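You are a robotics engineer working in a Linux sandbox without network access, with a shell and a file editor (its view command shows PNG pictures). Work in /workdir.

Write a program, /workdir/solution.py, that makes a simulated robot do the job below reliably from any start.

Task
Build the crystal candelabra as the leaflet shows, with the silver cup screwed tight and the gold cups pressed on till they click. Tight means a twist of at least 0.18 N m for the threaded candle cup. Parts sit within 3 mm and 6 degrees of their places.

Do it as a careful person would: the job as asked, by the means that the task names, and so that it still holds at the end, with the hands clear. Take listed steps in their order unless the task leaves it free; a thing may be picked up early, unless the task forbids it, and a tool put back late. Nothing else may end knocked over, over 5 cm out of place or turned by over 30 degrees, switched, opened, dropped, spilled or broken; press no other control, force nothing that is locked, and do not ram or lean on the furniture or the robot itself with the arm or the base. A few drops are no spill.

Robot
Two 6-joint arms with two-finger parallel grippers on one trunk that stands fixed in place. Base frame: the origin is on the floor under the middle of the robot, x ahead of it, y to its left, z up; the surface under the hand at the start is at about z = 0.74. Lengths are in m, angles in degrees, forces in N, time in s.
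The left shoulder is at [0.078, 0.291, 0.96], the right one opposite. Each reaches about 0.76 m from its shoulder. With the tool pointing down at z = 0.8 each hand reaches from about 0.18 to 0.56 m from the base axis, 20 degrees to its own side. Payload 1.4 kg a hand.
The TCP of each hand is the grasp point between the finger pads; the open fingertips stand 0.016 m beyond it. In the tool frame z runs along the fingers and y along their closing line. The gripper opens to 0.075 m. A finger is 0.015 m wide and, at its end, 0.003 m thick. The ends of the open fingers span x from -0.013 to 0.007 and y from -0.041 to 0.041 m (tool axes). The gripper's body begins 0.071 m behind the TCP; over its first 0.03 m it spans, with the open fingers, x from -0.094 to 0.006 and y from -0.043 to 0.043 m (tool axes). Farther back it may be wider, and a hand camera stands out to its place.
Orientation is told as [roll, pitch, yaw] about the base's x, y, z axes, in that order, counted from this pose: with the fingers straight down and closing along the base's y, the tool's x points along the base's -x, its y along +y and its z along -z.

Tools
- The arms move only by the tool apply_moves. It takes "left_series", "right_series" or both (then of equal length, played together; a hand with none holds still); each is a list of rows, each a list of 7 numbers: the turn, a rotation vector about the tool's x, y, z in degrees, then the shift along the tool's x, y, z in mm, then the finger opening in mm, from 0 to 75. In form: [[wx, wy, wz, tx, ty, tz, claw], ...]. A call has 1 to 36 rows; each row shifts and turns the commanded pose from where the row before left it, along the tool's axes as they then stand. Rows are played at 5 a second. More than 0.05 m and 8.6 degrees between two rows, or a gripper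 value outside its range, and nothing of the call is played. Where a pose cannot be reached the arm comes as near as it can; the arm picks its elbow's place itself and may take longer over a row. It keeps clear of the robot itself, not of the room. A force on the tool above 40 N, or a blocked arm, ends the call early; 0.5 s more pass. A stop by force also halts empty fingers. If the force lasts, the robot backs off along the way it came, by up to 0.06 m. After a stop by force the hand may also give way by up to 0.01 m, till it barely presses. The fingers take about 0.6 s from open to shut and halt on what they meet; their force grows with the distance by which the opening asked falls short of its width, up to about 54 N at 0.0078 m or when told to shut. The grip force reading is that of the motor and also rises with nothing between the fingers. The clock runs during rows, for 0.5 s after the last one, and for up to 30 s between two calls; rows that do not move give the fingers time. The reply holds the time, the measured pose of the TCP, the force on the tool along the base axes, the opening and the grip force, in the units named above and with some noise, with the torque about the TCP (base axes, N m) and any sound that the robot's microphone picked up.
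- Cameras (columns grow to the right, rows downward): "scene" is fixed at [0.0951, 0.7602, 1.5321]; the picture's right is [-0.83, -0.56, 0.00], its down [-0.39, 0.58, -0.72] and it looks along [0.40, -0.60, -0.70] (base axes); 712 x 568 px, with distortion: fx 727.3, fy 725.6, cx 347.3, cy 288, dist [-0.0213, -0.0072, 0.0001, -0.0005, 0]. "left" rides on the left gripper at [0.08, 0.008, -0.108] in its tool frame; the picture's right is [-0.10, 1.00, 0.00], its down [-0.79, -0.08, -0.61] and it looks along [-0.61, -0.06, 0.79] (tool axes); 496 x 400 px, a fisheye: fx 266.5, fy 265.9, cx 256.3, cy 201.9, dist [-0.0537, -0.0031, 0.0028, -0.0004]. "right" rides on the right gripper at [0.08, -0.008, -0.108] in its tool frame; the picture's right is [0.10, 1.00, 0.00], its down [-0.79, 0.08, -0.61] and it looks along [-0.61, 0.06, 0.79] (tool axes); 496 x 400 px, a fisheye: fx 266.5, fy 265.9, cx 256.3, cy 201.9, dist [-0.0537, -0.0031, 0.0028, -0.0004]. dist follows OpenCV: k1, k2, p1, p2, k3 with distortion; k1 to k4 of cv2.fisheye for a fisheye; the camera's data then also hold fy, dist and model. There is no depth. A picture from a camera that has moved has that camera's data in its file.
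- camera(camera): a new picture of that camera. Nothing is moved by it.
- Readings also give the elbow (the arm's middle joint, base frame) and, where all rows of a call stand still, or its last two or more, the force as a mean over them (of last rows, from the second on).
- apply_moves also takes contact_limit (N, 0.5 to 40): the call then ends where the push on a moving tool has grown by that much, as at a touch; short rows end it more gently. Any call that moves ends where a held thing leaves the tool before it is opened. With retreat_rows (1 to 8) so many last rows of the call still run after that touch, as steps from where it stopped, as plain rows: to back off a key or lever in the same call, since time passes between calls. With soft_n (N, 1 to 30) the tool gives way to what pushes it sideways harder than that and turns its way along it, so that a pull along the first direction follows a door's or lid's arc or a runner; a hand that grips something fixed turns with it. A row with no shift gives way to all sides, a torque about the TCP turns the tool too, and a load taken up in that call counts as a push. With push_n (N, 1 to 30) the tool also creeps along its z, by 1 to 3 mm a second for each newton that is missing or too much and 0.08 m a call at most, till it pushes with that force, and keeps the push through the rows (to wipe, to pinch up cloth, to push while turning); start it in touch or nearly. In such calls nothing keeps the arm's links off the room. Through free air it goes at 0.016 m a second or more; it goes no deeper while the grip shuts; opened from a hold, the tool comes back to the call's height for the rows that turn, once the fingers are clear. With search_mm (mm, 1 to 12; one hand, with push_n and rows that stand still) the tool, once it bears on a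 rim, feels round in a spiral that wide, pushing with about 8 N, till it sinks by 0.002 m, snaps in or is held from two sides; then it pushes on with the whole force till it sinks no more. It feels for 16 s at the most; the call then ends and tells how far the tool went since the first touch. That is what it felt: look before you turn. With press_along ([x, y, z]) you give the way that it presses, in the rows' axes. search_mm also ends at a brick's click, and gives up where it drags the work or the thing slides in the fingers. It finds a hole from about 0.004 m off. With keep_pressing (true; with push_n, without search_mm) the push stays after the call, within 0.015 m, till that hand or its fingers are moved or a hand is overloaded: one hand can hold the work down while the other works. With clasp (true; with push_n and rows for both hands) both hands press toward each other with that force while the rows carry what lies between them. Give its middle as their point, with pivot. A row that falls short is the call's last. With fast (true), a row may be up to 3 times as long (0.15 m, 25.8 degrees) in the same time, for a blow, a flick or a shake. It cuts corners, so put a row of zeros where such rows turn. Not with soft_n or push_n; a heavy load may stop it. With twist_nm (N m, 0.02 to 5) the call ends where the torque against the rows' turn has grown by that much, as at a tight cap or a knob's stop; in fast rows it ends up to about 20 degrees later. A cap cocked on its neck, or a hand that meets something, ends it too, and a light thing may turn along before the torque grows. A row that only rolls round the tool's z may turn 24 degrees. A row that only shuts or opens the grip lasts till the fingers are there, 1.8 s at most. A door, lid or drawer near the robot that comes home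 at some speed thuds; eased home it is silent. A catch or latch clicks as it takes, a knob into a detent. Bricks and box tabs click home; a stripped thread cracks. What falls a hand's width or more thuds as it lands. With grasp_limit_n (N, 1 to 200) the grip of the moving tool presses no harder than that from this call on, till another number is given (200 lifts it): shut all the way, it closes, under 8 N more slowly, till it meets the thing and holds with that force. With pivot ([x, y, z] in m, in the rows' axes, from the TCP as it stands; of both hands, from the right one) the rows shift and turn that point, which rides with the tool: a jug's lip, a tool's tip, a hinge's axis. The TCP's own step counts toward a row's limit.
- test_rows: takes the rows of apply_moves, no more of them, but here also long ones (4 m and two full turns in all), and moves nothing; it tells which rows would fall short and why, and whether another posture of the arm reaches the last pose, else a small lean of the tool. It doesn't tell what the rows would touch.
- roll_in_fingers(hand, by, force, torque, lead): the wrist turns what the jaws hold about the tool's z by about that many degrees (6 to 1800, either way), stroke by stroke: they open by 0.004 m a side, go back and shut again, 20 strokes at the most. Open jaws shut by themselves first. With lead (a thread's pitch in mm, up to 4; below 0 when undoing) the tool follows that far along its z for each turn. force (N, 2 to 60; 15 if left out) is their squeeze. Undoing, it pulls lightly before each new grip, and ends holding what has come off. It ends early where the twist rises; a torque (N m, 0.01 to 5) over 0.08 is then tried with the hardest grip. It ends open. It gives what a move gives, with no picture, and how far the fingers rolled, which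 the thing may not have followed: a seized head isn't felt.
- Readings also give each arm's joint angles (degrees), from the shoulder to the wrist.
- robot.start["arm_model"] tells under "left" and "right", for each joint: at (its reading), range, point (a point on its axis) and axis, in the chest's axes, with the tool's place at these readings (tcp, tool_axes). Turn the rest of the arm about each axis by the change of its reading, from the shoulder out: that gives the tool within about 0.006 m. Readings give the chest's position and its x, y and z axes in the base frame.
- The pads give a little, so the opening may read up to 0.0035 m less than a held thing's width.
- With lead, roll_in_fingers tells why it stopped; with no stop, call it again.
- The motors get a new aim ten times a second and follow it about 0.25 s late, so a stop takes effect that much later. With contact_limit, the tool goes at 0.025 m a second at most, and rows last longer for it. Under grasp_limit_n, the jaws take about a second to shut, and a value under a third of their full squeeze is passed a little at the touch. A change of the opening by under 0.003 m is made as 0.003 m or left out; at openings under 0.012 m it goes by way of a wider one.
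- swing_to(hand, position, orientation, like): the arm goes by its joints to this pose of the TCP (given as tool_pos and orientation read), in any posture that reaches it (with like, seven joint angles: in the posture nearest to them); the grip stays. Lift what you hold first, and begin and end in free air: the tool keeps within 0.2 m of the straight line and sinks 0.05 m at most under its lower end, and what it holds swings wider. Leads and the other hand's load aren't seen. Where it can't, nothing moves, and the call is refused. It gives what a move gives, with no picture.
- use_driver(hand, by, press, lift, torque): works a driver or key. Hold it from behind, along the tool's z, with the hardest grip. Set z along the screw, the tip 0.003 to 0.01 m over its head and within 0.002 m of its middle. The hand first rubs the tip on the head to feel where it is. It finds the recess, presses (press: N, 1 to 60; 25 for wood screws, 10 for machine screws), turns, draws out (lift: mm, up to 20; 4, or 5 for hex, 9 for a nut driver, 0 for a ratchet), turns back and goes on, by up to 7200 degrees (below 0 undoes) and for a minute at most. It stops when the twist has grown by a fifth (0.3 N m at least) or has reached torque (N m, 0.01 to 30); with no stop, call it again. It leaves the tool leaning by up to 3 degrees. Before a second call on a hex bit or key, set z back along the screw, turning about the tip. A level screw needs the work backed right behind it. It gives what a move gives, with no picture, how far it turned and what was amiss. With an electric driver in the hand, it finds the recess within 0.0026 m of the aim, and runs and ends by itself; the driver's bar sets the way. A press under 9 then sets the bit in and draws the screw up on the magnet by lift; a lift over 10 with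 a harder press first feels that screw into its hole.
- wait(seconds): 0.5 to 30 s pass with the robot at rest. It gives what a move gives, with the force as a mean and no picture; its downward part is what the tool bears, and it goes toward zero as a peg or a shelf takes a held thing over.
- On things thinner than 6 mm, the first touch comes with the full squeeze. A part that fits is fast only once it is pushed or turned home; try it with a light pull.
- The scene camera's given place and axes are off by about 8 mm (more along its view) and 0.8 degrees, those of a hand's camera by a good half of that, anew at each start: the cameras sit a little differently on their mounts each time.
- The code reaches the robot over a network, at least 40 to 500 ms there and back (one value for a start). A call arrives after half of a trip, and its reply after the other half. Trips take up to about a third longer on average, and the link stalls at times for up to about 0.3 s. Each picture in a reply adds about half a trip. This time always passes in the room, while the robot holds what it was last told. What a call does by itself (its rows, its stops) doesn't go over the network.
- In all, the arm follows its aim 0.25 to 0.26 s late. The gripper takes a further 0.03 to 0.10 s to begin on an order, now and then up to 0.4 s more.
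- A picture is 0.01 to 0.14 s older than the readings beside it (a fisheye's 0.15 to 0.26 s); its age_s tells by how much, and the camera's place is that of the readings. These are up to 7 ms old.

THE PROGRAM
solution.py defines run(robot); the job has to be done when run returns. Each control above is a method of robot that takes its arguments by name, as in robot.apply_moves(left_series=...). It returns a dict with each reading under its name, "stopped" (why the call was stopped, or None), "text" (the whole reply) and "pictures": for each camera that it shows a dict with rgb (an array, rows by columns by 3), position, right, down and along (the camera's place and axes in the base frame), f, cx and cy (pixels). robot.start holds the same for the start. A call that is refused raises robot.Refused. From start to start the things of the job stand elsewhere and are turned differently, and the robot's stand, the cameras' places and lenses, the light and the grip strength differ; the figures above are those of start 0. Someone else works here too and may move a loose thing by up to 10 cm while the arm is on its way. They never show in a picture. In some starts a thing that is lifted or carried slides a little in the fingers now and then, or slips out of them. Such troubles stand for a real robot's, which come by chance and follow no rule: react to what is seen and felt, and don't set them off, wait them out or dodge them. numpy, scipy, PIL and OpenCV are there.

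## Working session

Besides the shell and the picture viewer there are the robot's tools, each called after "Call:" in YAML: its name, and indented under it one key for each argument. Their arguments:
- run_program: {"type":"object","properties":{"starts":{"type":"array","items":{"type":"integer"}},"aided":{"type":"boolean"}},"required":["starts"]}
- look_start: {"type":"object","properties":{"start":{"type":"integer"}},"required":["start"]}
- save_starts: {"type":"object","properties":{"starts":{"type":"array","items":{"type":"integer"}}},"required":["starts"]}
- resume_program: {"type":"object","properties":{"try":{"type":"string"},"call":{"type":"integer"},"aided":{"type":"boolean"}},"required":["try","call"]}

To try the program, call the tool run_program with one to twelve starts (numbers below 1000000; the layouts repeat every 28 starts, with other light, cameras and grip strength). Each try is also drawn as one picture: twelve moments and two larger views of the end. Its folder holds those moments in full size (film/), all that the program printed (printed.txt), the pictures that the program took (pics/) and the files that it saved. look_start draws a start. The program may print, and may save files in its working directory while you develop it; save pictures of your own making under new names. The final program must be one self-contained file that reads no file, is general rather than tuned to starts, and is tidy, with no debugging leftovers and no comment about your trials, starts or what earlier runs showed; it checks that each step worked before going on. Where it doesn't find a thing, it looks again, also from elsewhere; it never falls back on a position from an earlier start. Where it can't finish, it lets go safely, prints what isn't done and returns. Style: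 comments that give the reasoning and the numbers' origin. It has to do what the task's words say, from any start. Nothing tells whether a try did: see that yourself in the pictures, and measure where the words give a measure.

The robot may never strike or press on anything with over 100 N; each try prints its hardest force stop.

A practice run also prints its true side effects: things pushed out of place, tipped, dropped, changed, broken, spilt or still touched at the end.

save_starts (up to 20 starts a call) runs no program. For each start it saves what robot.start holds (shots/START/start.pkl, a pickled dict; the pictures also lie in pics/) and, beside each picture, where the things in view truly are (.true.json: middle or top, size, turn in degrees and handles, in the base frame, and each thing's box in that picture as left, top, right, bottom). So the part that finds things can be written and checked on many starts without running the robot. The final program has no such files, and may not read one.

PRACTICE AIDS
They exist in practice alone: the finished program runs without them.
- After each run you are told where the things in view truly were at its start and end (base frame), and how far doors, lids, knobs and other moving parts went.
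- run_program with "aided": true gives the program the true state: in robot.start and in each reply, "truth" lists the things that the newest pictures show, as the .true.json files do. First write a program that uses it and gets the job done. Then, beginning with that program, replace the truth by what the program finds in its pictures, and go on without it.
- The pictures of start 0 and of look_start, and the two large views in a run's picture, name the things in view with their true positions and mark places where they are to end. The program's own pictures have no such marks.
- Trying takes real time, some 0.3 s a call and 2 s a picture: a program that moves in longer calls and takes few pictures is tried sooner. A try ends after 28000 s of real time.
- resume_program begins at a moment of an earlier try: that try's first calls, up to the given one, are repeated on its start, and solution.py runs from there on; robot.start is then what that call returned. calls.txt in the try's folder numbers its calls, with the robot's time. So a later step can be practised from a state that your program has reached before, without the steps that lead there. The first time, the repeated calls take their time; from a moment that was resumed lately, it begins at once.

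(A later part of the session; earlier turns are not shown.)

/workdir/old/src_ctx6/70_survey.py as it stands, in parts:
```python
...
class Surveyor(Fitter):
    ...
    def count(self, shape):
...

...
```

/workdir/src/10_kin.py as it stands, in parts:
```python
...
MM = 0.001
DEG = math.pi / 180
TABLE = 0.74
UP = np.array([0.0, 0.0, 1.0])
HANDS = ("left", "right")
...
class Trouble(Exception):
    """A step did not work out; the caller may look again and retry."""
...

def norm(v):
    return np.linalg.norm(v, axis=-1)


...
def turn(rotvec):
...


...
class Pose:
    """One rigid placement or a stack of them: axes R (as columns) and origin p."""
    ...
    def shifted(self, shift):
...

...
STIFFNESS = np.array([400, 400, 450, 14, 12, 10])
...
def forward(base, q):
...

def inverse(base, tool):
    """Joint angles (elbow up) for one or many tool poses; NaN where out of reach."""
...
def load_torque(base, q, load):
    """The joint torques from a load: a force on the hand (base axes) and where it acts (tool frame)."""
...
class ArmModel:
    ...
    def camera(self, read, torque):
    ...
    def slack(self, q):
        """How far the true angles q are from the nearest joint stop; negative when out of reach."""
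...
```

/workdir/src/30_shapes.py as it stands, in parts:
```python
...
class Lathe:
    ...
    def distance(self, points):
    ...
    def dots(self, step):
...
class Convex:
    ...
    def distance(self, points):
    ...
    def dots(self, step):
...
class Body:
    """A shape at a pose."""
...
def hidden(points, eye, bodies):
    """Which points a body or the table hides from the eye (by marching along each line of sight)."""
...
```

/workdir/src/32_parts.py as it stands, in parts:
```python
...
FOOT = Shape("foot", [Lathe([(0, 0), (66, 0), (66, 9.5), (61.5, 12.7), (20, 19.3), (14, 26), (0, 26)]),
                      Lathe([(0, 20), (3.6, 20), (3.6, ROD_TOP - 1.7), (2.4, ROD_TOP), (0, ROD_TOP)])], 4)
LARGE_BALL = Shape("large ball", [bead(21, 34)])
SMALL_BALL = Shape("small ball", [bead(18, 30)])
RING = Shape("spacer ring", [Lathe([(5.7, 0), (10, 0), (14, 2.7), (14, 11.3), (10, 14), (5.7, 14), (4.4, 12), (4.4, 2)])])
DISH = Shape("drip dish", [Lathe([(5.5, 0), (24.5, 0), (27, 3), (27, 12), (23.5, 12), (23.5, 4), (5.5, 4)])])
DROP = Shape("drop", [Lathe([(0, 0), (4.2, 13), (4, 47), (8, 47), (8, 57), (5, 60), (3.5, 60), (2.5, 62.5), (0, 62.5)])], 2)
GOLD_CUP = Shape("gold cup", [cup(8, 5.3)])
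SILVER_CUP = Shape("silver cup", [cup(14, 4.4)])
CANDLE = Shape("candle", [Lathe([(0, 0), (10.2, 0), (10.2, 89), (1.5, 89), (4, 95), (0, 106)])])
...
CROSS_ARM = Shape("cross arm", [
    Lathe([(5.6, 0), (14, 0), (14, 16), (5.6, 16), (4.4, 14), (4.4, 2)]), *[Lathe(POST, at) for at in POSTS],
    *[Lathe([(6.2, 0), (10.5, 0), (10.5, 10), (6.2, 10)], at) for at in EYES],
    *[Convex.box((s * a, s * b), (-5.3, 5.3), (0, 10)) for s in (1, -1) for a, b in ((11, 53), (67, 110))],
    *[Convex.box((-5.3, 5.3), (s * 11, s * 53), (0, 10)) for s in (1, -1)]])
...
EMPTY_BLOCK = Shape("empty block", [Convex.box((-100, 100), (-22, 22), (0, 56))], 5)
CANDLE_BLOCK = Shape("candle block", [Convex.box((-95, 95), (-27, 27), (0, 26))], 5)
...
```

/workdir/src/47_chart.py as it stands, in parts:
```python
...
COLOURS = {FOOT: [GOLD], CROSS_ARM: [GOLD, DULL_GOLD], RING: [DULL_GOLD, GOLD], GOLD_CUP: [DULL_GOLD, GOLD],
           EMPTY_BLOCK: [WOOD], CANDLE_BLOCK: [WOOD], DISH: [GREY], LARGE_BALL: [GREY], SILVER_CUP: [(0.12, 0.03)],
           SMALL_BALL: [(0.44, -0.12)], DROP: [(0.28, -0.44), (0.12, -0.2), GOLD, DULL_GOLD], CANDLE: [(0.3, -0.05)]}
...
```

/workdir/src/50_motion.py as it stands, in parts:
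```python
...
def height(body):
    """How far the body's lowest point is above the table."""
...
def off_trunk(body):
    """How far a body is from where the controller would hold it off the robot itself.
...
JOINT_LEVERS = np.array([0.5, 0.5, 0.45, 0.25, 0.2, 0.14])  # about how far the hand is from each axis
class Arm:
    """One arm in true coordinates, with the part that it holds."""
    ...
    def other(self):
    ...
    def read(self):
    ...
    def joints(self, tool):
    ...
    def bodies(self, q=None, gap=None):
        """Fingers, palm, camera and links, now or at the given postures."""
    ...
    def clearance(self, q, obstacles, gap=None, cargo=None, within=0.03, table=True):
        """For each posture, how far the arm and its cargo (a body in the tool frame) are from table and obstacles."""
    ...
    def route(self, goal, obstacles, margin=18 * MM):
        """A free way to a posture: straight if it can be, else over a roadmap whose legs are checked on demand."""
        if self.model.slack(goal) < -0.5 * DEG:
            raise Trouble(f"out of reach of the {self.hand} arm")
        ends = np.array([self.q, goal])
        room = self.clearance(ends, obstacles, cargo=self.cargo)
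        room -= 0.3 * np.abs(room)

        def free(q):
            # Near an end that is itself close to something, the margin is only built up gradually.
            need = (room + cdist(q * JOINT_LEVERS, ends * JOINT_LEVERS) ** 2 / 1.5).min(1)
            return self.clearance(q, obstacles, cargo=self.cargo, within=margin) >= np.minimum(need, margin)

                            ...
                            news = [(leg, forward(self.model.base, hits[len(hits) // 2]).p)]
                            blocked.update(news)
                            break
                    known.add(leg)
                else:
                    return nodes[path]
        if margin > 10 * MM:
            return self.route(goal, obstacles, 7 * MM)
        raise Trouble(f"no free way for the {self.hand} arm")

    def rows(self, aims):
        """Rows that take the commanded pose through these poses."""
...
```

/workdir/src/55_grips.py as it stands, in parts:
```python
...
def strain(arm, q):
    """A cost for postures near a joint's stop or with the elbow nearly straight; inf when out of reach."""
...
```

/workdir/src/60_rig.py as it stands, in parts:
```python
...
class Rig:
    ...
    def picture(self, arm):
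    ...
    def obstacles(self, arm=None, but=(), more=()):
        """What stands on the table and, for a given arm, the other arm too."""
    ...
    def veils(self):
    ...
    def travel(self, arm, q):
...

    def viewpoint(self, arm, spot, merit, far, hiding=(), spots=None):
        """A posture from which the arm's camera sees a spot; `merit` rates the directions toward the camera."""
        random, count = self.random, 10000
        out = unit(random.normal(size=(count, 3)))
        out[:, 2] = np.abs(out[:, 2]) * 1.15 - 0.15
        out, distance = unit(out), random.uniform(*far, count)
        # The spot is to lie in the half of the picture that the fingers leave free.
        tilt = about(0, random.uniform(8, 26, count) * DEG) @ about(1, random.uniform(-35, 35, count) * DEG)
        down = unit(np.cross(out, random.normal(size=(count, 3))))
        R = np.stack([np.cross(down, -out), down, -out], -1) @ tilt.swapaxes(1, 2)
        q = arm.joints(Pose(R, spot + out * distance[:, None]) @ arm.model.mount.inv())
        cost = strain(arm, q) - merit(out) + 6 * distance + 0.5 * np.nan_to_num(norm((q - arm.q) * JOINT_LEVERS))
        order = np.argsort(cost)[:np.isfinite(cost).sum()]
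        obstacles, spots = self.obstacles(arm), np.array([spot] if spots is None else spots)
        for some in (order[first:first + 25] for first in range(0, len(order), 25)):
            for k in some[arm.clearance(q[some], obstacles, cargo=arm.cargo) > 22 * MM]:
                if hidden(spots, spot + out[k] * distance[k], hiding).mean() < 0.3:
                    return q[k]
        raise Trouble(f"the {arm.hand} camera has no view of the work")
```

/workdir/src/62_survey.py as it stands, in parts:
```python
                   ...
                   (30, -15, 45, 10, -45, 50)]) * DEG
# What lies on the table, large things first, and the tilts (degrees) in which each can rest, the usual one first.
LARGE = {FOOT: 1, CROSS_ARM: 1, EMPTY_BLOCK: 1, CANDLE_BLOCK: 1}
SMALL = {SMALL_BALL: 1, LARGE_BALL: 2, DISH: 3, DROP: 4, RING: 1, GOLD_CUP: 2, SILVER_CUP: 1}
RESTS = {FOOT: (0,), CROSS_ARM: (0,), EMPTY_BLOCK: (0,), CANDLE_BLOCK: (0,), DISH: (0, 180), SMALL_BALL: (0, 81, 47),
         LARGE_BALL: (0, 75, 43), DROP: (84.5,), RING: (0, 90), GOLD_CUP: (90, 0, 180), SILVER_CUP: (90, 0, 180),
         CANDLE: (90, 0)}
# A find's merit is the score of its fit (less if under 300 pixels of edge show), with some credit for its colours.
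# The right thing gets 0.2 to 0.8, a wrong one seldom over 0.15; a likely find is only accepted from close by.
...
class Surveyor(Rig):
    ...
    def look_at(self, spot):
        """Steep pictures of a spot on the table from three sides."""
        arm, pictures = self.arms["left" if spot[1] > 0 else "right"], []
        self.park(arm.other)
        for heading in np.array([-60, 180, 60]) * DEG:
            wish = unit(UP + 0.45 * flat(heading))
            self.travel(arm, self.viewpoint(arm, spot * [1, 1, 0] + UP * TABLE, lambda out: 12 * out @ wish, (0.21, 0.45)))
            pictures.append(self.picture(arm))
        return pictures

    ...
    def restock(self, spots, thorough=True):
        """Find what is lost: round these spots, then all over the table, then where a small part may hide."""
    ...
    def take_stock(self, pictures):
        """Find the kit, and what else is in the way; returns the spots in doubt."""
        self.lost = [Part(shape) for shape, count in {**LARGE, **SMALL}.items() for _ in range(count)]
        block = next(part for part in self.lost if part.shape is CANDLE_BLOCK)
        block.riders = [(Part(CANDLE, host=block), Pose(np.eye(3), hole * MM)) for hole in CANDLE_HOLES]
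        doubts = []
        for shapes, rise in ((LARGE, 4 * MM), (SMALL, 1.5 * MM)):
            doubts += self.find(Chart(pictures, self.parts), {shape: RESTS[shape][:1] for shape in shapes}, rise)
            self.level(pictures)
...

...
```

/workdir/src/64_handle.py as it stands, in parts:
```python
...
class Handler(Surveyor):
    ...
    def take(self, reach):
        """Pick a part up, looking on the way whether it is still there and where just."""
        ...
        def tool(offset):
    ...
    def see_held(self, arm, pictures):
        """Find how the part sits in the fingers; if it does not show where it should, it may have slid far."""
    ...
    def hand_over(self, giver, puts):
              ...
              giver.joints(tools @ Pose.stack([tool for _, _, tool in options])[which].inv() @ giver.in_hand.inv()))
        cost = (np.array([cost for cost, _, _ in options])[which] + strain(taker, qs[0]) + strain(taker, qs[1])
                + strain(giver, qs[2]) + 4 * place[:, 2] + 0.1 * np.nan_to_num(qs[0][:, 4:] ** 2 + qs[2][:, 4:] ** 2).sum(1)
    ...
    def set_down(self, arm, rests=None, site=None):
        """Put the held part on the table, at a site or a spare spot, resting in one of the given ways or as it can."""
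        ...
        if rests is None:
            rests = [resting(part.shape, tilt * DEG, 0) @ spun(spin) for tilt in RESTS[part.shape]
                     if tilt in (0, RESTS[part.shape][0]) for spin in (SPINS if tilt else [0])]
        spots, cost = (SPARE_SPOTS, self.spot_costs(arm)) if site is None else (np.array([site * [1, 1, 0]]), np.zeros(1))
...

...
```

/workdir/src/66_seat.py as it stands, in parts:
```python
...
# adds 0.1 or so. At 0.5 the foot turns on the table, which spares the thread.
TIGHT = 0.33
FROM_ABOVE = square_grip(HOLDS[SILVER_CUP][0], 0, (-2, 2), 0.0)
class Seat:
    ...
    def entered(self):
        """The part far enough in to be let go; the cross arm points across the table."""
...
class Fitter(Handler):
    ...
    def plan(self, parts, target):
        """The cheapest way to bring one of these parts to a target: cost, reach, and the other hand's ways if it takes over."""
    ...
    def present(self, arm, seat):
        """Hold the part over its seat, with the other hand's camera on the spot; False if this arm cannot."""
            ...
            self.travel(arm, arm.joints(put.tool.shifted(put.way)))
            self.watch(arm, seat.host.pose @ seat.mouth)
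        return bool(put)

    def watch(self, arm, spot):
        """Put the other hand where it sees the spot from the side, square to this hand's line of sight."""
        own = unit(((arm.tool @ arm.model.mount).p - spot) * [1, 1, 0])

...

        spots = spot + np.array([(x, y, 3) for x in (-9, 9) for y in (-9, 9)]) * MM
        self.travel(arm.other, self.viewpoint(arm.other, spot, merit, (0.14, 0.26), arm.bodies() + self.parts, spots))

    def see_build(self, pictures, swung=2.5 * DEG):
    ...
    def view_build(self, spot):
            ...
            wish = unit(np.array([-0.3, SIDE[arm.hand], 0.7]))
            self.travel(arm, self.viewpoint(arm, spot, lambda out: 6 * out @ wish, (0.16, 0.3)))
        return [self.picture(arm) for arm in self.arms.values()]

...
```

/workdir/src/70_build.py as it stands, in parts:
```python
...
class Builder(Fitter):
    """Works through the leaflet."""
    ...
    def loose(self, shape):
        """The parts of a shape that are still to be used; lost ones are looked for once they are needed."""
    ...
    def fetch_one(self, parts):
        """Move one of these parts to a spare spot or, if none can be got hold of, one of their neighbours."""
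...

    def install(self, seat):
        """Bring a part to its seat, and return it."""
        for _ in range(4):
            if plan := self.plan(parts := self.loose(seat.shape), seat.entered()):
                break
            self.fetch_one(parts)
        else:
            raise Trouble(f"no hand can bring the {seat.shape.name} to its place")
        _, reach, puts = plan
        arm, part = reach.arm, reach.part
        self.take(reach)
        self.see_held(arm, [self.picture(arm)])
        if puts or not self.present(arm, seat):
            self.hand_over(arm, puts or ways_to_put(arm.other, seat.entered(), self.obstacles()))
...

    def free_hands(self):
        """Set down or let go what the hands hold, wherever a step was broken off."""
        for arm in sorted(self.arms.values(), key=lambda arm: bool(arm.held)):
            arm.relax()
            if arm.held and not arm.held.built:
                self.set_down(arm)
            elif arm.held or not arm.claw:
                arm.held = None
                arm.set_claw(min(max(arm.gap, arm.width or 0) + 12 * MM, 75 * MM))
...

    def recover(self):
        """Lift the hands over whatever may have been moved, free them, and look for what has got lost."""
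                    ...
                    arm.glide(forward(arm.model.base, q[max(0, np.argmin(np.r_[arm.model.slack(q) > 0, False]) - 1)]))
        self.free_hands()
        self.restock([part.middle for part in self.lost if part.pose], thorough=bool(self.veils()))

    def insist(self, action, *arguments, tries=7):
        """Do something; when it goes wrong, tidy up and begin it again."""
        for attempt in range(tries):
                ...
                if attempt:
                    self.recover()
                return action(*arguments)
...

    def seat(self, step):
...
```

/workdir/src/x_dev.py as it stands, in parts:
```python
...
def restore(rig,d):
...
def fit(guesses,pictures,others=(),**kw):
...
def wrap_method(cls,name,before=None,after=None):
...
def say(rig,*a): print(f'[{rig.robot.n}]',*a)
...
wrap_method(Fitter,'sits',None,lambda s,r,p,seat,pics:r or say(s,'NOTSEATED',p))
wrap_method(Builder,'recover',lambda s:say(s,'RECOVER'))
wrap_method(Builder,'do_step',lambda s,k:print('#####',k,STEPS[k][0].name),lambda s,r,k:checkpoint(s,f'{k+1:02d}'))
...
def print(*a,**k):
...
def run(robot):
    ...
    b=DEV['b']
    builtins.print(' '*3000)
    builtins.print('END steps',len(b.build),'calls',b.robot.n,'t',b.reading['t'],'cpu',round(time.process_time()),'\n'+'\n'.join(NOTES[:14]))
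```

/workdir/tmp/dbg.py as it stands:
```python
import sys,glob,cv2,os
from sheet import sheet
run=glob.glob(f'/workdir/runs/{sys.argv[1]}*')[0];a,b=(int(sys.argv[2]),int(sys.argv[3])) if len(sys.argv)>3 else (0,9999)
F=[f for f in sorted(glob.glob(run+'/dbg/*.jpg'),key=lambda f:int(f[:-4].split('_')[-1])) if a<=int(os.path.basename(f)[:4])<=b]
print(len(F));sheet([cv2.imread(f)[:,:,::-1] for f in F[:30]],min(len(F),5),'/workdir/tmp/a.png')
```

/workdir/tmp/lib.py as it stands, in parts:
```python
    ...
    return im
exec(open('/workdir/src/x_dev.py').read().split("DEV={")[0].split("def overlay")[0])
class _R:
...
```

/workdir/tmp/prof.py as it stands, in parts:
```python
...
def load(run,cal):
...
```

View /workdir/runs/038_start1/film.png

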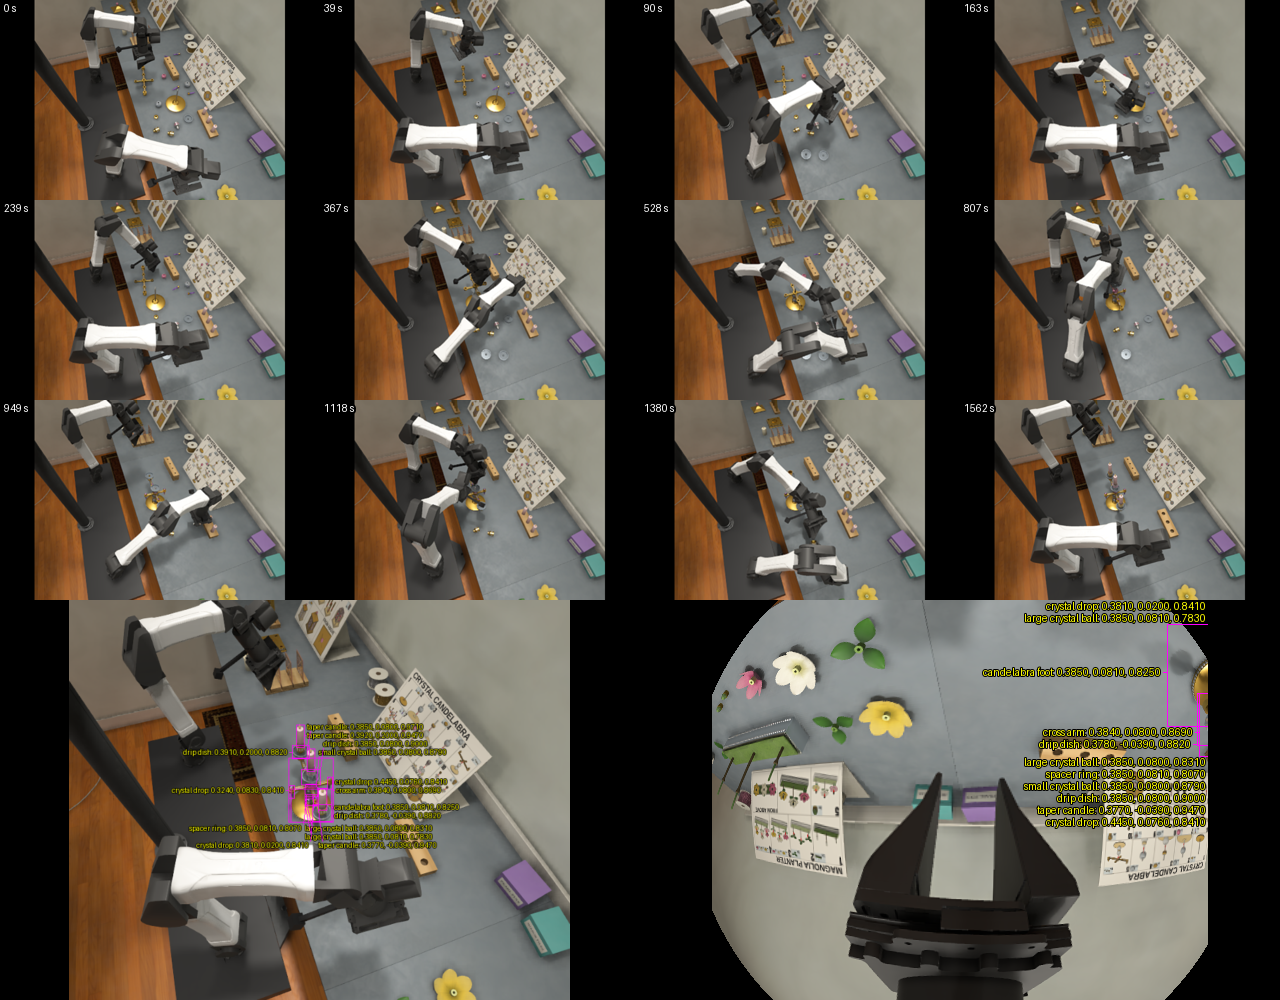

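```bash
cd /workdir/runs; cat > /workdir/tmp/lg.sh <<'E'
#!/bin/bash
# lg.sh RUN from to [f]: log lines between two call numbers (f: with the fits)
python3 - "$@" <<'P'
import sys,re,glob
run,a,b=sys.argv[1],int(sys.argv[2]),int(sys.argv[3]);n=0
for l in open(glob.glob(f'/workdir/runs/{run}/printed.txt')[0]):
    m=re.match(r'\s*(?:fit@)?\[(\d+)',l)
    if m: n=int(m[1])
    if a<=n<=b and l.strip() and (len(sys.argv)>4 or 'fit@' not in l) and 'checkpoint' not in l: print(l.rstrip()[:230])
P
E
chmod +x /workdir/tmp/lg.sh; L=/workdir/tmp/lg.sh; echo S2; $L 038_start2 120 150; $L 038_start2 195 225; $L 038_start2 545 558; sed -n '553,560p' 038_start2/calls.txt | cut -c1-200; echo S1; $L 038_start1 225 260; $L 038_start1 520 615
```

```text
S2
[125] closed True 41.0 lag [-0.58  0.23  1.52]
[130] line_up left [0. 0. 0.]
[137] lined [ 0.05 -0.22  2.14] tilt 0.4
[138] lower 5.1 short 1.6 lag [-0.97 -0.53 -1.06] z 167.8
[139] lower 6.6 short -0.2 lag [-1.32 -0.54 -0.79] z 161.0
[140] lower 30.3 short 1.2 lag [-1.66 -0.18 -1.97] z 131.8
   [141] apply_moves: heard: thud
[144] locate large ball 0.54 [0.74 0.53 0.  ] 0.7
##### 2 spacer ring
[144] TAKE spacer ring at [0.61 0.09] left cost 0.7 pitch 30 z8 spot [ 3.  11.5] lean 30 lift 0.0
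[198] locate large ball 0.45 [-0.21 -0.54  0.39] 0.4
##### 4 cross arm
[198] TAKE cross arm at [0.32 0.3 ] left cost 1.0 pitch 24 z8 spot [ 3.  11.5] lean 24 lift 0.0
[205] closed True 11.2 lag [0.73 0.14 0.44]
Trouble: no free way for the right arm.
[208] RECOVER
[208] SETDOWN cross arm
[215] set down [0.43 0.32 0.79]
[215] LOOKNEAR [0.4  0.32 0.76] ['cross arm']
[222] regain cross arm [0.4  0.32 0.76] [0. 0. 1.] 0.61
[222] still lost []
[222] TAKE cross arm at [0.4  0.32] left cost 1.0 pitch 24 z8 spot [ 3.  11.5] lean 24 lift 0.0
   [557] apply_moves: stopped in row 7 (left hand): the held thing left the tool; the commanded pose is now the measured one
   twist 0.08 9 32 0.1596145833333334 1.4125179414741387
   twist 0.06 10 32 0.15958854166666672 0.8784118934478388
   twist 0.03 11 32 0.15956250000000005 0.97205536762716
   twist 0.03 12 32 0.15953645833333338 1.1371333255890332
   twist 0.09 13 32 0.1595104166666667 0.7876002948490755
   twist 0.07 14 32 0.15948437500000004 0.8542498279424682
   twist 0.09 15 32 0.15945833333333337 0.7498519606149396
   twist 0.05 16 32 0.1594322916666667 0.9314192593576024
   twist 0.01 17 32 0.15940625000000003 0.7887996160849537
   twist 0.0 18 32 0.15938020833333336 0.7787291718599416
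   twist 0.06 19 32 0.15935416666666669 0.9069322365311474
   twist 0.02 20 32 0.15932812500000001 0.7673793810665201
   twist 0.01 21 32 0.15930208333333334 0.8090507827431936
   twist 0.02 22 32 0.15927604166666667 0.8645193772649512
   twist 0.01 23 32 0.15925 0.5388117924045361
   twist -0.01 24 32 0.15922395833333333 0.6429910875400281
   twist 0.02 25 32 0.15919791666666666 0.9218164073982912
   twist -0.01 26 32 0.159171875 0.5507022216675561
   twist 0.0 27 32 0.15914583333333332 0.40773803734864267
   twist 0.06 28 32 0.15911979166666665 0.5787073088608828
   twist 0.04 29 32 0.15909374999999998 0.7229978267876567
   twist -0.04 30 32 0.1590677083333333 0.9312704291253886
   twist 0.03 31 32 0.15904166666666664 0.8414213131378794
553 1020.5 s apply_moves
554 1021.8 s apply_moves
555 1029.4 s apply_moves
556 1031.4 s apply_moves
557 1034.3 s apply_moves
558 1035.7 s apply_moves
559 1037.7 s apply_moves
560 1038.9 s apply_moves
S1
[226] locate cross arm 0.43 [-0.37 -0.37  0.4 ] 0.1
##### 5 drop
[226] TAKE drop at [0.64 0.07] left cost 2.0 pitch -36 z52 spot [ 3.  11.5] lean 49 lift 0.0
[235] closed True 14.9 lag [-0.3  -0.82  0.08]
Trouble: no free way for the right arm.
[238] RECOVER
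[238] SETDOWN drop
[244] set down [0.37 0.35 0.78]
[244] LOOKNEAR [0.42 0.36 0.75] ['drop']
[250] regain drop [0.42 0.36 0.75] [-0.97 -0.21  0.1 ] 0.38
[250] still lost []
[250] TAKE drop at [0.42 0.36] left cost 2.0 pitch -36 z52 spot [ 3.  11.5] lean 49 lift 0.0
[257] closed True 14.6 lag [-1.   -0.3  -1.17]
[520] locate drip dish 0.39 [ 0.18  0.36 -0.07] 0.5
##### 13 silver cup
[520] TAKE silver cup at [ 0.45 -0.13] right cost 2.0 pitch 60 z31 spot [-2.  1.] lean 30 lift 0.0
[526] closed True 27.3 lag [ 2.28 -0.72 -1.94]
   [529] apply_moves: stopped in row 6 (right hand): the held thing left the tool; the commanded pose is now the measured one
Trouble: the silver cup slipped out of the right hand.
[530] RECOVER
[532] LOOKNEAR [ 0.51 -0.13  0.9 ] ['silver cup']
[538] regain silver cup [ 0.57 -0.15  0.75] [-0.95  0.32  0.  ] 0.17
[538] still lost []
[538] TAKE silver cup at [ 0.57 -0.15] right cost 0.3 pitch -60 z31 spot [0. 6.] lean 30 lift 0.0
[548] closed True 28.1 lag [ 0.17 -1.28  0.36]
[549] SETDOWN silver cup
[554] set down [ 0.43 -0.26  0.79]
[554] LOOKNEAR [ 0.46 -0.26  0.75] ['silver cup']
[560] regain silver cup [ 0.46 -0.26  0.75] [-1.    0.01  0.  ] 0.2
[560] still lost []
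[560] TAKE silver cup at [ 0.46 -0.26] right cost 0.3 pitch -108 z31 spot [0. 6.] lean 18 lift 0.0
[565] closed True 27.8 lag [-1.61 -0.71  0.03]
[567] HANDOVER
Trouble: out of reach of the left arm.
[571] RECOVER
[571] SETDOWN silver cup
[577] set down [ 0.45 -0.26  0.79]
[577] LOOKNEAR [ 0.46 -0.26  0.75] ['silver cup']
[583] regain silver cup [ 0.46 -0.26  0.75] [-0.97  0.26  0.  ] 0.17
[583] still lost []
[583] TAKE silver cup at [ 0.46 -0.26] right cost 0.3 pitch -108 z31 spot [0. 6.] lean 18 lift 0.0
[588] closed True 28.1 lag [-1.87  0.8  -0.83]
[590] HANDOVER
[597] closed True 28.1 lag [ 1.03  2.61 -2.92]
[605] line_up left [0. 0. 0.]
[611] lined [ 0.15 -0.58  2.92] tilt 0.2
[612] lower 5.9 short 0.2 lag [ 0.6  -0.48  0.89] z 167.1
[613] lower 2.7 short 0.0 lag [1.07 0.   0.88] z 164.4
```

```bash
cd /workdir/tmp; export OMP_NUM_THREADS=1 OPENBLAS_NUM_THREADS=1; cat > fake.py <<'E'
from lib import *
import lib
class Fake:
    """tracks perfectly; no pictures"""
    class Refused(Exception): pass
    def __init__(s,reading): s.start=dict(reading);s.n=0;s.rig=None;s.rows=0
    def apply_moves(s,**kw):
        r=dict(s.rig.reading);s.n+=1
        for h in HANDS:
            if rows:=kw.get(h+'_series'):
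                a=s.rig.arms[h];P=a.aim;s.rows+=len(rows)
                for row in rows: P=P@Pose(turn(np.array(row[:3])*DEG),np.array(row[3:6])*MM)
                q=inverse(a.model.stated,P)
                if np.isnan(q).any(): print('NAN command');continue
                P=forward(a.model.stated,q+load_torque(a.model.base,q,a.load)/STIFFNESS)
                r[h+'_tool_pos']=P.p;r[h+'_orientation']=Rotation.from_matrix(P.R@np.diag([-1.,1,-1])).as_euler('xyz',degrees=True)
                r[h+'_finger_gap']=rows[-1][6]*MM if rows[-1][6] else (a.width if a.held else getattr(s,'next_gap',0))
        r.update(stopped=None,text='');return r
    def wait(s,**kw): return s.rig.reading
def fake(run,n=None,ck=None):
    f=glob.glob(f'/workdir/runs/{run}/raw/{n:04d}.pkl' if n else f'/workdir/runs/{run}/ck_{ck:02d}.pkl')[0];d=pickle.load(open(f,'rb'))
    d0=pickle.load(open(glob.glob(f'/workdir/runs/{run}/ck_*.pkl')[0],'rb'))
    if d['clutter'] is None: d['clutter']=d0['clutter'];d['barred']=d0.get('barred')
    R=Fake(d['reading']);rig=Builder(R);R.rig=rig;restore(rig,d);return rig
NAMES_=['finger','finger','palm','camera','upper','fore','wrist','cargo']
def why(arm,q,obs=None):
    rig=arm.rig;bodies=arm.bodies(q)+([Body(arm.held.shape,forward(arm.model.base,q)@arm.in_hand)] if arm.held else [])
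    out=[]
    things=[(str(p),p.dots()) for p in rig.parts if p is not arm.held]+[('o.'+n,b.dots()) for n,b in zip(NAMES_,arm.other.bodies())]+[('clutter',rig.clutter)]
    for n,b in zip(NAMES_,bodies):
        out+=[(round(float(b.distance(d).min())/MM,1),n,t) for t,d in things]+[(round(float(height(b))/MM,1),n,'table')]
        if n not in('upper','fore'): out.append((round(float(off_trunk(b))/MM,1),n,'trunk'))
    return sorted(out)[:3],'slack',round(float(arm.model.slack(q))/DEG,1)
E
cat > f1.py <<'E'
from fake import *
for run,n,step in (('038_start2',207,4),('038_start1',237,5)):
    rig=fake(run,n);arm=[a for a in rig.arms.values() if a.held][0]
    _r=Arm.route
    def route(s,goal,obs,margin=18*MM):
        t=time.time()
        try: return _r(s,goal,obs,margin)
        except Trouble: print('FAIL',s.hand,margin,s.q/DEG,goal/DEG,why(s,s.q),why(s,goal),time.time()-t);raise
    Arm.route=route
    for k in range(4):
        rig=fake(run,n);rig.random=np.random.default_rng(k);arm=[a for a in rig.arms.values() if a.held][0]
        try: print(rig.present(arm,rig.seat(step)))
        except Trouble as e: print(e)
    Arm.route=_r
for run,n,step in (('038_start2',127,1),('038_start1',None,1)):
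  if n:
    rig=fake(run,n);arm=[a for a in rig.arms.values() if a.held][0];seat=rig.seat(step);rig.present(arm,seat)
    for z in (160,130,110,90,70,50,30):
        print(z,why(arm,arm.joints(arm.tool.shifted(UP*(TABLE+z*MM-arm.held.pose.p[2])))))
E
python3 f1.py
```

```text
True
True
True
True
True
True
True
True
160 ([(0.8, 'cargo', 'foot'), (17.1, 'finger', 'foot'), (17.3, 'finger', 'foot')], 'slack', 54.6)
130 ([(0.8, 'cargo', 'foot'), (10.4, 'palm', 'o.palm'), (14.0, 'finger', 'o.palm')], 'slack', 61.3)
110 ([(0.8, 'cargo', 'foot'), (8.2, 'finger', 'o.palm'), (11.8, 'palm', 'o.finger')], 'slack', 61.2)
90 ([(0.8, 'cargo', 'foot'), (6.8, 'palm', 'foot'), (10.2, 'finger', 'o.finger')], 'slack', 58.8)
70 ([(-4.8, 'palm', 'foot'), (0.8, 'cargo', 'foot'), (11.0, 'finger', 'o.finger')], 'slack', 56.7)
50 ([(-9.4, 'palm', 'foot'), (0.8, 'cargo', 'foot'), (13.3, 'finger', 'o.finger')], 'slack', 55.0)
30 ([(-17.2, 'palm', 'foot'), (0.8, 'cargo', 'foot'), (6.6, 'finger', 'foot')], 'slack', 53.6)
```

```bash
cd /workdir/tmp; rm -f a.png; python3 dbg.py 038_start1 519 566; ./lg.sh 038_start1 519 566 f | grep fit | cut -c1-120
```

```text
16
   fit@[519, 520] foot s=0.42 n=748 d=[0.04 0.13 0.06] r=[0. 0. 0.]; cross arm s=0.39 n=1506 d=[ 0.03 -0.05 -0.42] r=[ 0
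   fit@[519, 520] drip dish s=0.39 n=1043 d=[-0.06  0.48 -0.03] r=[-0.05 -0.33  0.  ]; cross arm s=0.47 n=403 d=[-0.21  
   fit@[523] candle block s=0.79 n=776 d=[-0.15 -1.13  0.  ] r=[0.   0.   0.28]
   fit@[523] silver cup s=0.34 n=239 d=[0.64 0.46 0.  ] r=[0.   0.   0.34]
   fit@[528] silver cup s=0.51 n=182 d=[-0.06  0.03  0.55] r=[-0.02 -0.    0.39]
   fit@[540] candle block s=0.68 n=885 d=[-0.53  1.03  0.  ] r=[ 0.    0.   -0.07]
   fit@[540] silver cup s=0.30 n=286 d=[ 1.69 -0.54  0.  ] r=[0.   0.   0.28]
   fit@[542] candle block s=0.67 n=716 d=[ 0.31 -0.17  0.  ] r=[0.   0.   0.11]
   fit@[542] silver cup s=0.29 n=359 d=[ 0.47 -0.81  0.  ] r=[ 0.   0.  -1.4]
   fit@[556, 558, 560] gold cup s=0.49 n=676 d=[1.6  0.06 0.  ] r=[0.   0.   0.07]
   fit@[562] candle block s=0.69 n=190 d=[-0.81 -0.43  0.  ] r=[ 0.    0.   -0.44]
   fit@[562] silver cup s=0.17 n=331 d=[-3.27 -0.31  0.  ] r=[0.   0.   1.71]
```

View /workdir/tmp/a.png

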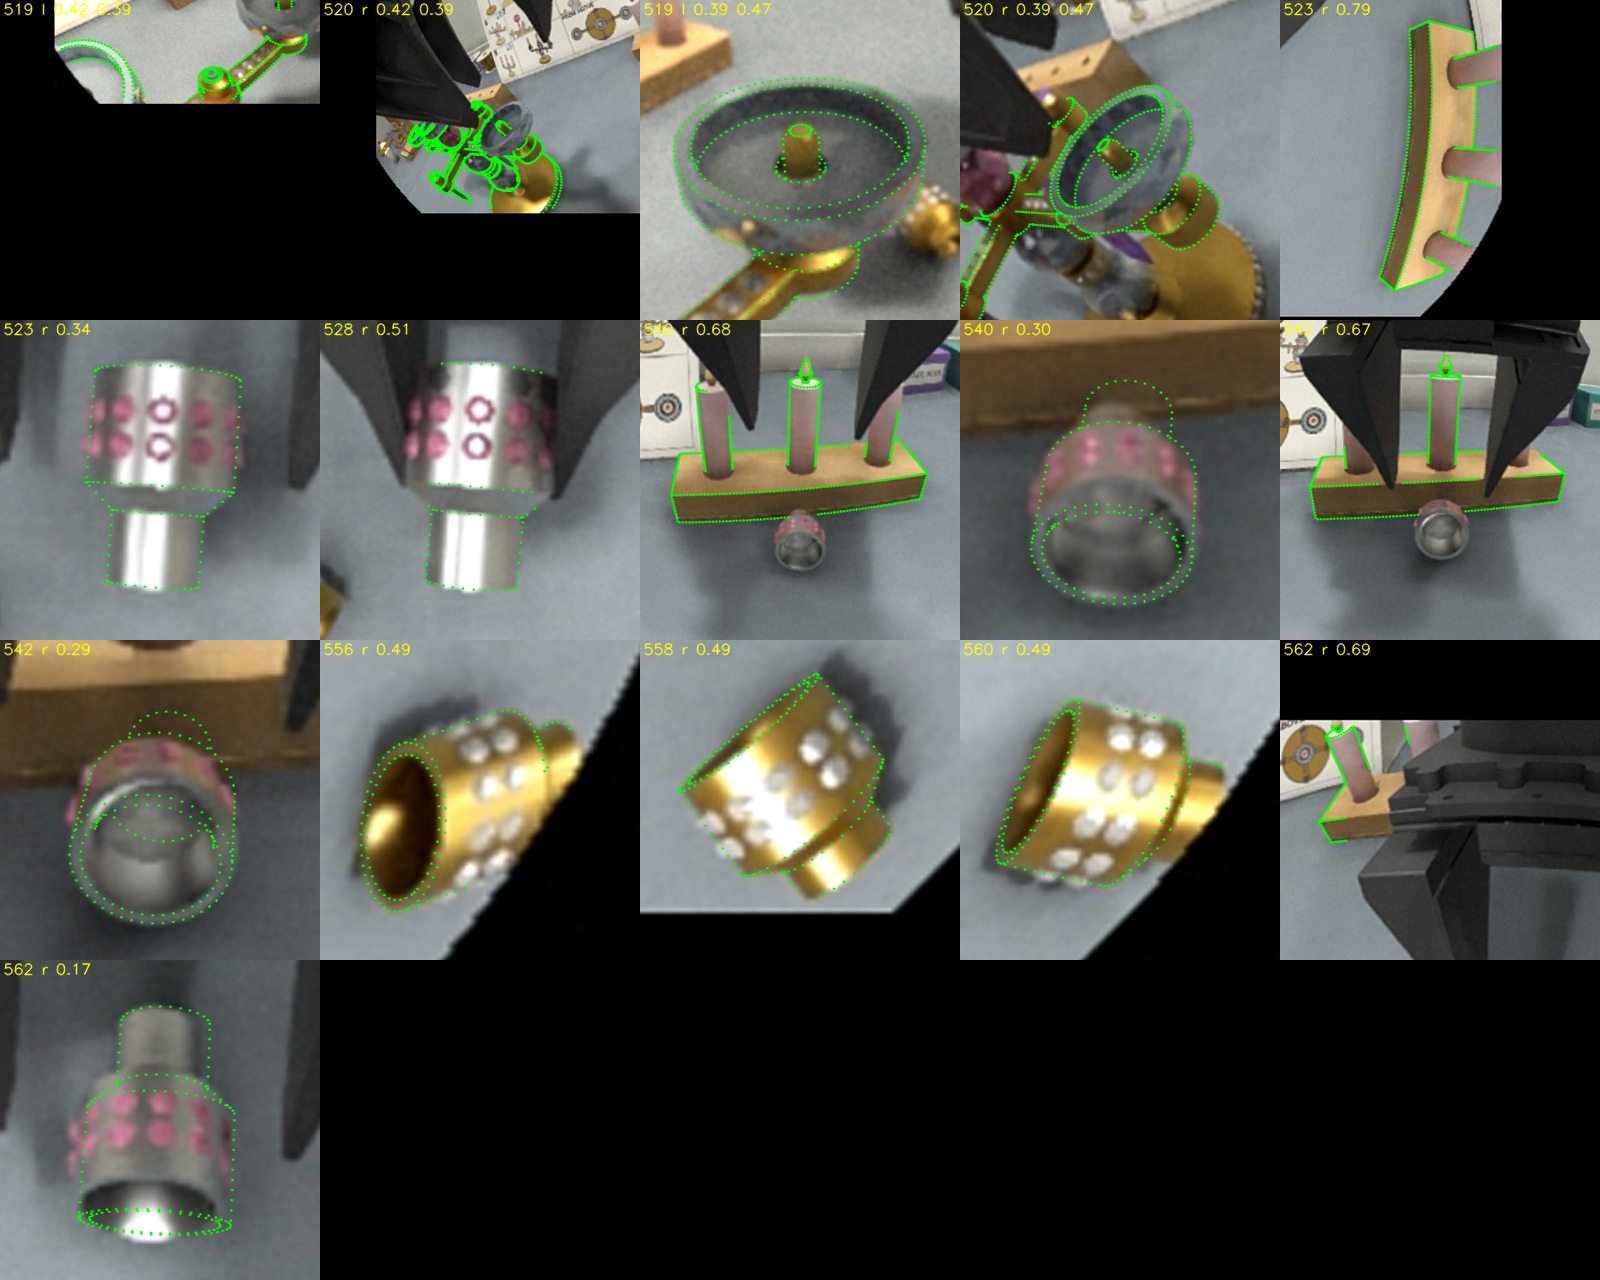

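```bash
cd /workdir; python3 - <<'E'
def edit(p,*pairs):
    s=open(p).read()
    for a,b in pairs:
        assert s.count(a)==1,(p,a,s.count(a))
        s=s.replace(a,b)
    open(p,'w').write(s)
edit('src/10_kin.py',('''def norm(v):''','''class NoWay(Trouble):
    """An arm cannot get to a posture; nothing has moved."""


def norm(v):'''))
edit('src/50_motion.py',('''            raise Trouble(f"out of reach of the {self.hand} arm")
        ends''','''            raise NoWay(f"out of reach of the {self.hand} arm")
        ends'''),('raise Trouble(f"no free way for','raise NoWay(f"no free way for'))
edit('src/60_rig.py',('''    def viewpoint(self, arm, spot, merit, far, hiding=(), spots=None):
        """A posture from which the arm's camera sees a spot; `merit` rates the directions toward the camera."""
''','''    def face(self, arm, spot, merit, far, hiding=(), spots=None, keep_off=()):
        """Take an arm to where its camera sees a spot from some distance; `merit` rates the directions toward the camera."""
'''),('''        obstacles, spots = self.obstacles(arm), np.array([spot] if spots is None else spots)
        for some in (order[first:first + 25] for first in range(0, len(order), 25)):
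            for k in some[arm.clearance(q[some], obstacles, cargo=arm.cargo) > 22 * MM]:
                if hidden(spots, spot + out[k] * distance[k], hiding).mean() < 0.3:
                    return q[k]
''','''        obstacles, spots, failed = self.obstacles(arm, more=keep_off), np.array([spot] if spots is None else spots), []
        for some in (order[first:first + 25] for first in range(0, len(order), 25)):
            for k in some[arm.clearance(q[some], obstacles, cargo=arm.cargo) > 22 * MM]:
                new = len(failed) < 4 and all(norm((q[k] - other) * JOINT_LEVERS) > 0.15 for other in failed)
                if new and hidden(spots, spot + out[k] * distance[k], hiding).mean() < 0.3:
                    try:
                        return self.travel(arm, q[k])
                    except NoWay:
                        failed.append(q[k])
'''))
edit('src/62_survey.py',('''            self.travel(arm, self.viewpoint(arm, spot * [1, 1, 0] + UP * TABLE, lambda out: 12 * out @ wish, (0.21, 0.45)))
''','''            self.face(arm, spot * [1, 1, 0] + UP * TABLE, lambda out: 12 * out @ wish, (0.21, 0.45))
'''),('''# What lies on the table, large things first, and the tilts (degrees) in which each can rest, the usual one first.
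''','''# What lies on the table, large things first; the tilts (degrees) in which each is laid out, and those in which it
# can also come to rest after a fall. They follow from the sections.
'''),('''RESTS = {FOOT: (0,), CROSS_ARM: (0,), EMPTY_BLOCK: (0,), CANDLE_BLOCK: (0,), DISH: (0, 180), SMALL_BALL: (0, 81, 47),
         LARGE_BALL: (0, 75, 43), DROP: (84.5,), RING: (0, 90), GOLD_CUP: (90, 0, 180), SILVER_CUP: (90, 0, 180),
         CANDLE: (90, 0)}
''','''LAID_OUT = {shape: (0,) for shape in COLOURS} | {DROP: (84.5,), GOLD_CUP: (90,), SILVER_CUP: (90, 74), CANDLE: (90,)}
FALLEN = {DISH: (180,), SMALL_BALL: (81, 47), LARGE_BALL: (75, 43), RING: (90,), GOLD_CUP: (67, 0, 180), SILVER_CUP: (0, 180),
          CANDLE: (0,)}
RESTS = {shape: tilts + FALLEN.get(shape, ()) for shape, tilts in LAID_OUT.items()}
'''),("{shape: RESTS[shape][:1] for shape in shapes}","{shape: LAID_OUT[shape] for shape in shapes}"))
edit('src/64_handle.py',('''for tilt in RESTS[part.shape]
                     if tilt in (0, RESTS[part.shape][0]) for spin''','''for tilt in RESTS[part.shape]
                     if tilt in (0, *LAID_OUT[part.shape]) for spin'''),
('''[which] + strain(taker, qs[0]) + strain(taker, qs[1])''','''[which] + 2 * strain(taker, qs[0]) + 2 * strain(taker, qs[1])'''))
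edit('src/66_seat.py',('''            self.watch(arm, seat.host.pose @ seat.mouth)
''','''            self.watch(arm, seat)
'''),('''    def watch(self, arm, spot):
        """Put the other hand where it sees the spot from the side, square to this hand's line of sight."""
''','''    def watch(self, arm, seat):
        """Put the other hand where it sees the seat's mouth from the side, square to this hand's line of sight."""
        spot = seat.host.pose @ seat.mouth
'''),('''        self.travel(arm.other, self.viewpoint(arm.other, spot, merit, (0.14, 0.26), arm.bodies() + self.parts, spots))
''','''        way_down = arm.joints(arm.tool.shifted(-UP * np.linspace(0, 20 * MM + min(seat.depth, 90 * MM), 4)[1:, None]))
        later = [body for q in way_down if np.isfinite(q).all() for body in arm.bodies(q)]
        self.face(arm.other, spot, merit, (0.14, 0.26), arm.bodies() + self.parts, spots, later)
'''),('''            self.travel(arm, self.viewpoint(arm, spot, lambda out: 6 * out @ wish, (0.16, 0.3)))
''','''            self.face(arm, spot, lambda out: 6 * out @ wish, (0.16, 0.3))
'''),("TIGHT = 0.33","TIGHT = 0.29"))
edit('src/70_build.py',('''    def install(self, seat):
        """Bring a part to its seat, and return it."""
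        for _ in range(4):
            if plan := self.plan(parts := self.loose(seat.shape), seat.entered()):
                break
            self.fetch_one(parts)
        else:
            raise Trouble(f"no hand can bring the {seat.shape.name} to its place")
        _, reach, puts = plan
        arm, part = reach.arm, reach.part
        self.take(reach)
        self.see_held(arm, [self.picture(arm)])
''','''    def pick(self, seat):
        """Get a part for a seat into a hand; returns the arm, and the other hand's ways if that is to take over."""
        for arm in self.arms.values():
            if arm.held:  # from the try before
                if arm.held.shape is seat.shape and arm.grip.square:
                    return arm, None
                self.set_down(arm)
        for _ in range(4):
            if plan := self.plan(parts := self.loose(seat.shape), seat.entered()):
                self.take(plan[1])
                return plan[1].arm, plan[2]
            self.fetch_one(parts)
        raise Trouble(f"no hand can bring the {seat.shape.name} to its place")

    def install(self, seat):
        """Bring a part to its seat, and return it."""
        arm, puts = self.pick(seat)
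        part = arm.held
        self.see_held(arm, [self.picture(arm)])
'''),('''    def free_hands(self):
        """Set down or let go what the hands hold, wherever a step was broken off."""''','''    def free_hands(self, keep=False):
        """Set down (or keep) the part in hand and let go of anything else, wherever a step was broken off."""'''),
('''            if arm.held and not arm.held.built:
                self.set_down(arm)
''','''            if arm.held and not arm.held.built:
                if not keep:
                    self.set_down(arm)
'''),('''    def recover(self):''','''    def recover(self, keep):'''),
('''        self.free_hands()
        self.restock([part.middle for part in self.lost if part.pose], thorough=bool(self.veils()))
''','''        self.free_hands(keep and not self.veils())
        if not any(arm.held for arm in self.arms.values()):
            self.restock([part.middle for part in self.lost if part.pose], thorough=bool(self.veils()))
'''),('''        """Do something; when it goes wrong, tidy up and begin it again."""''','''        """Do something; when it goes wrong, tidy up and begin it again, every other time with the part still in hand."""'''),
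("self.recover()","self.recover(keep=bool(self.build) and attempt % 2)"))
edit('src/x_dev.py',("wrap_method(Builder,'recover',lambda s:say(s,'RECOVER'))","wrap_method(Builder,'recover',lambda s,keep:say(s,'RECOVER',keep))"),
("    builtins.print(' '*3000)\n","    builtins.print('\\n'*3000)\n"))
E
tmp/build.sh src/x_dev.py; cat > tmp/ed.py <<'E'
def edit(p,*pairs):
    p='/workdir/src/'+p;s=open(p).read()
    for a,b in pairs:
        assert s.count(a)==1,(p,a,s.count(a))
        s=s.replace(a,b)
    open(p,'w').write(s)
E
```

```text
(no output)
```

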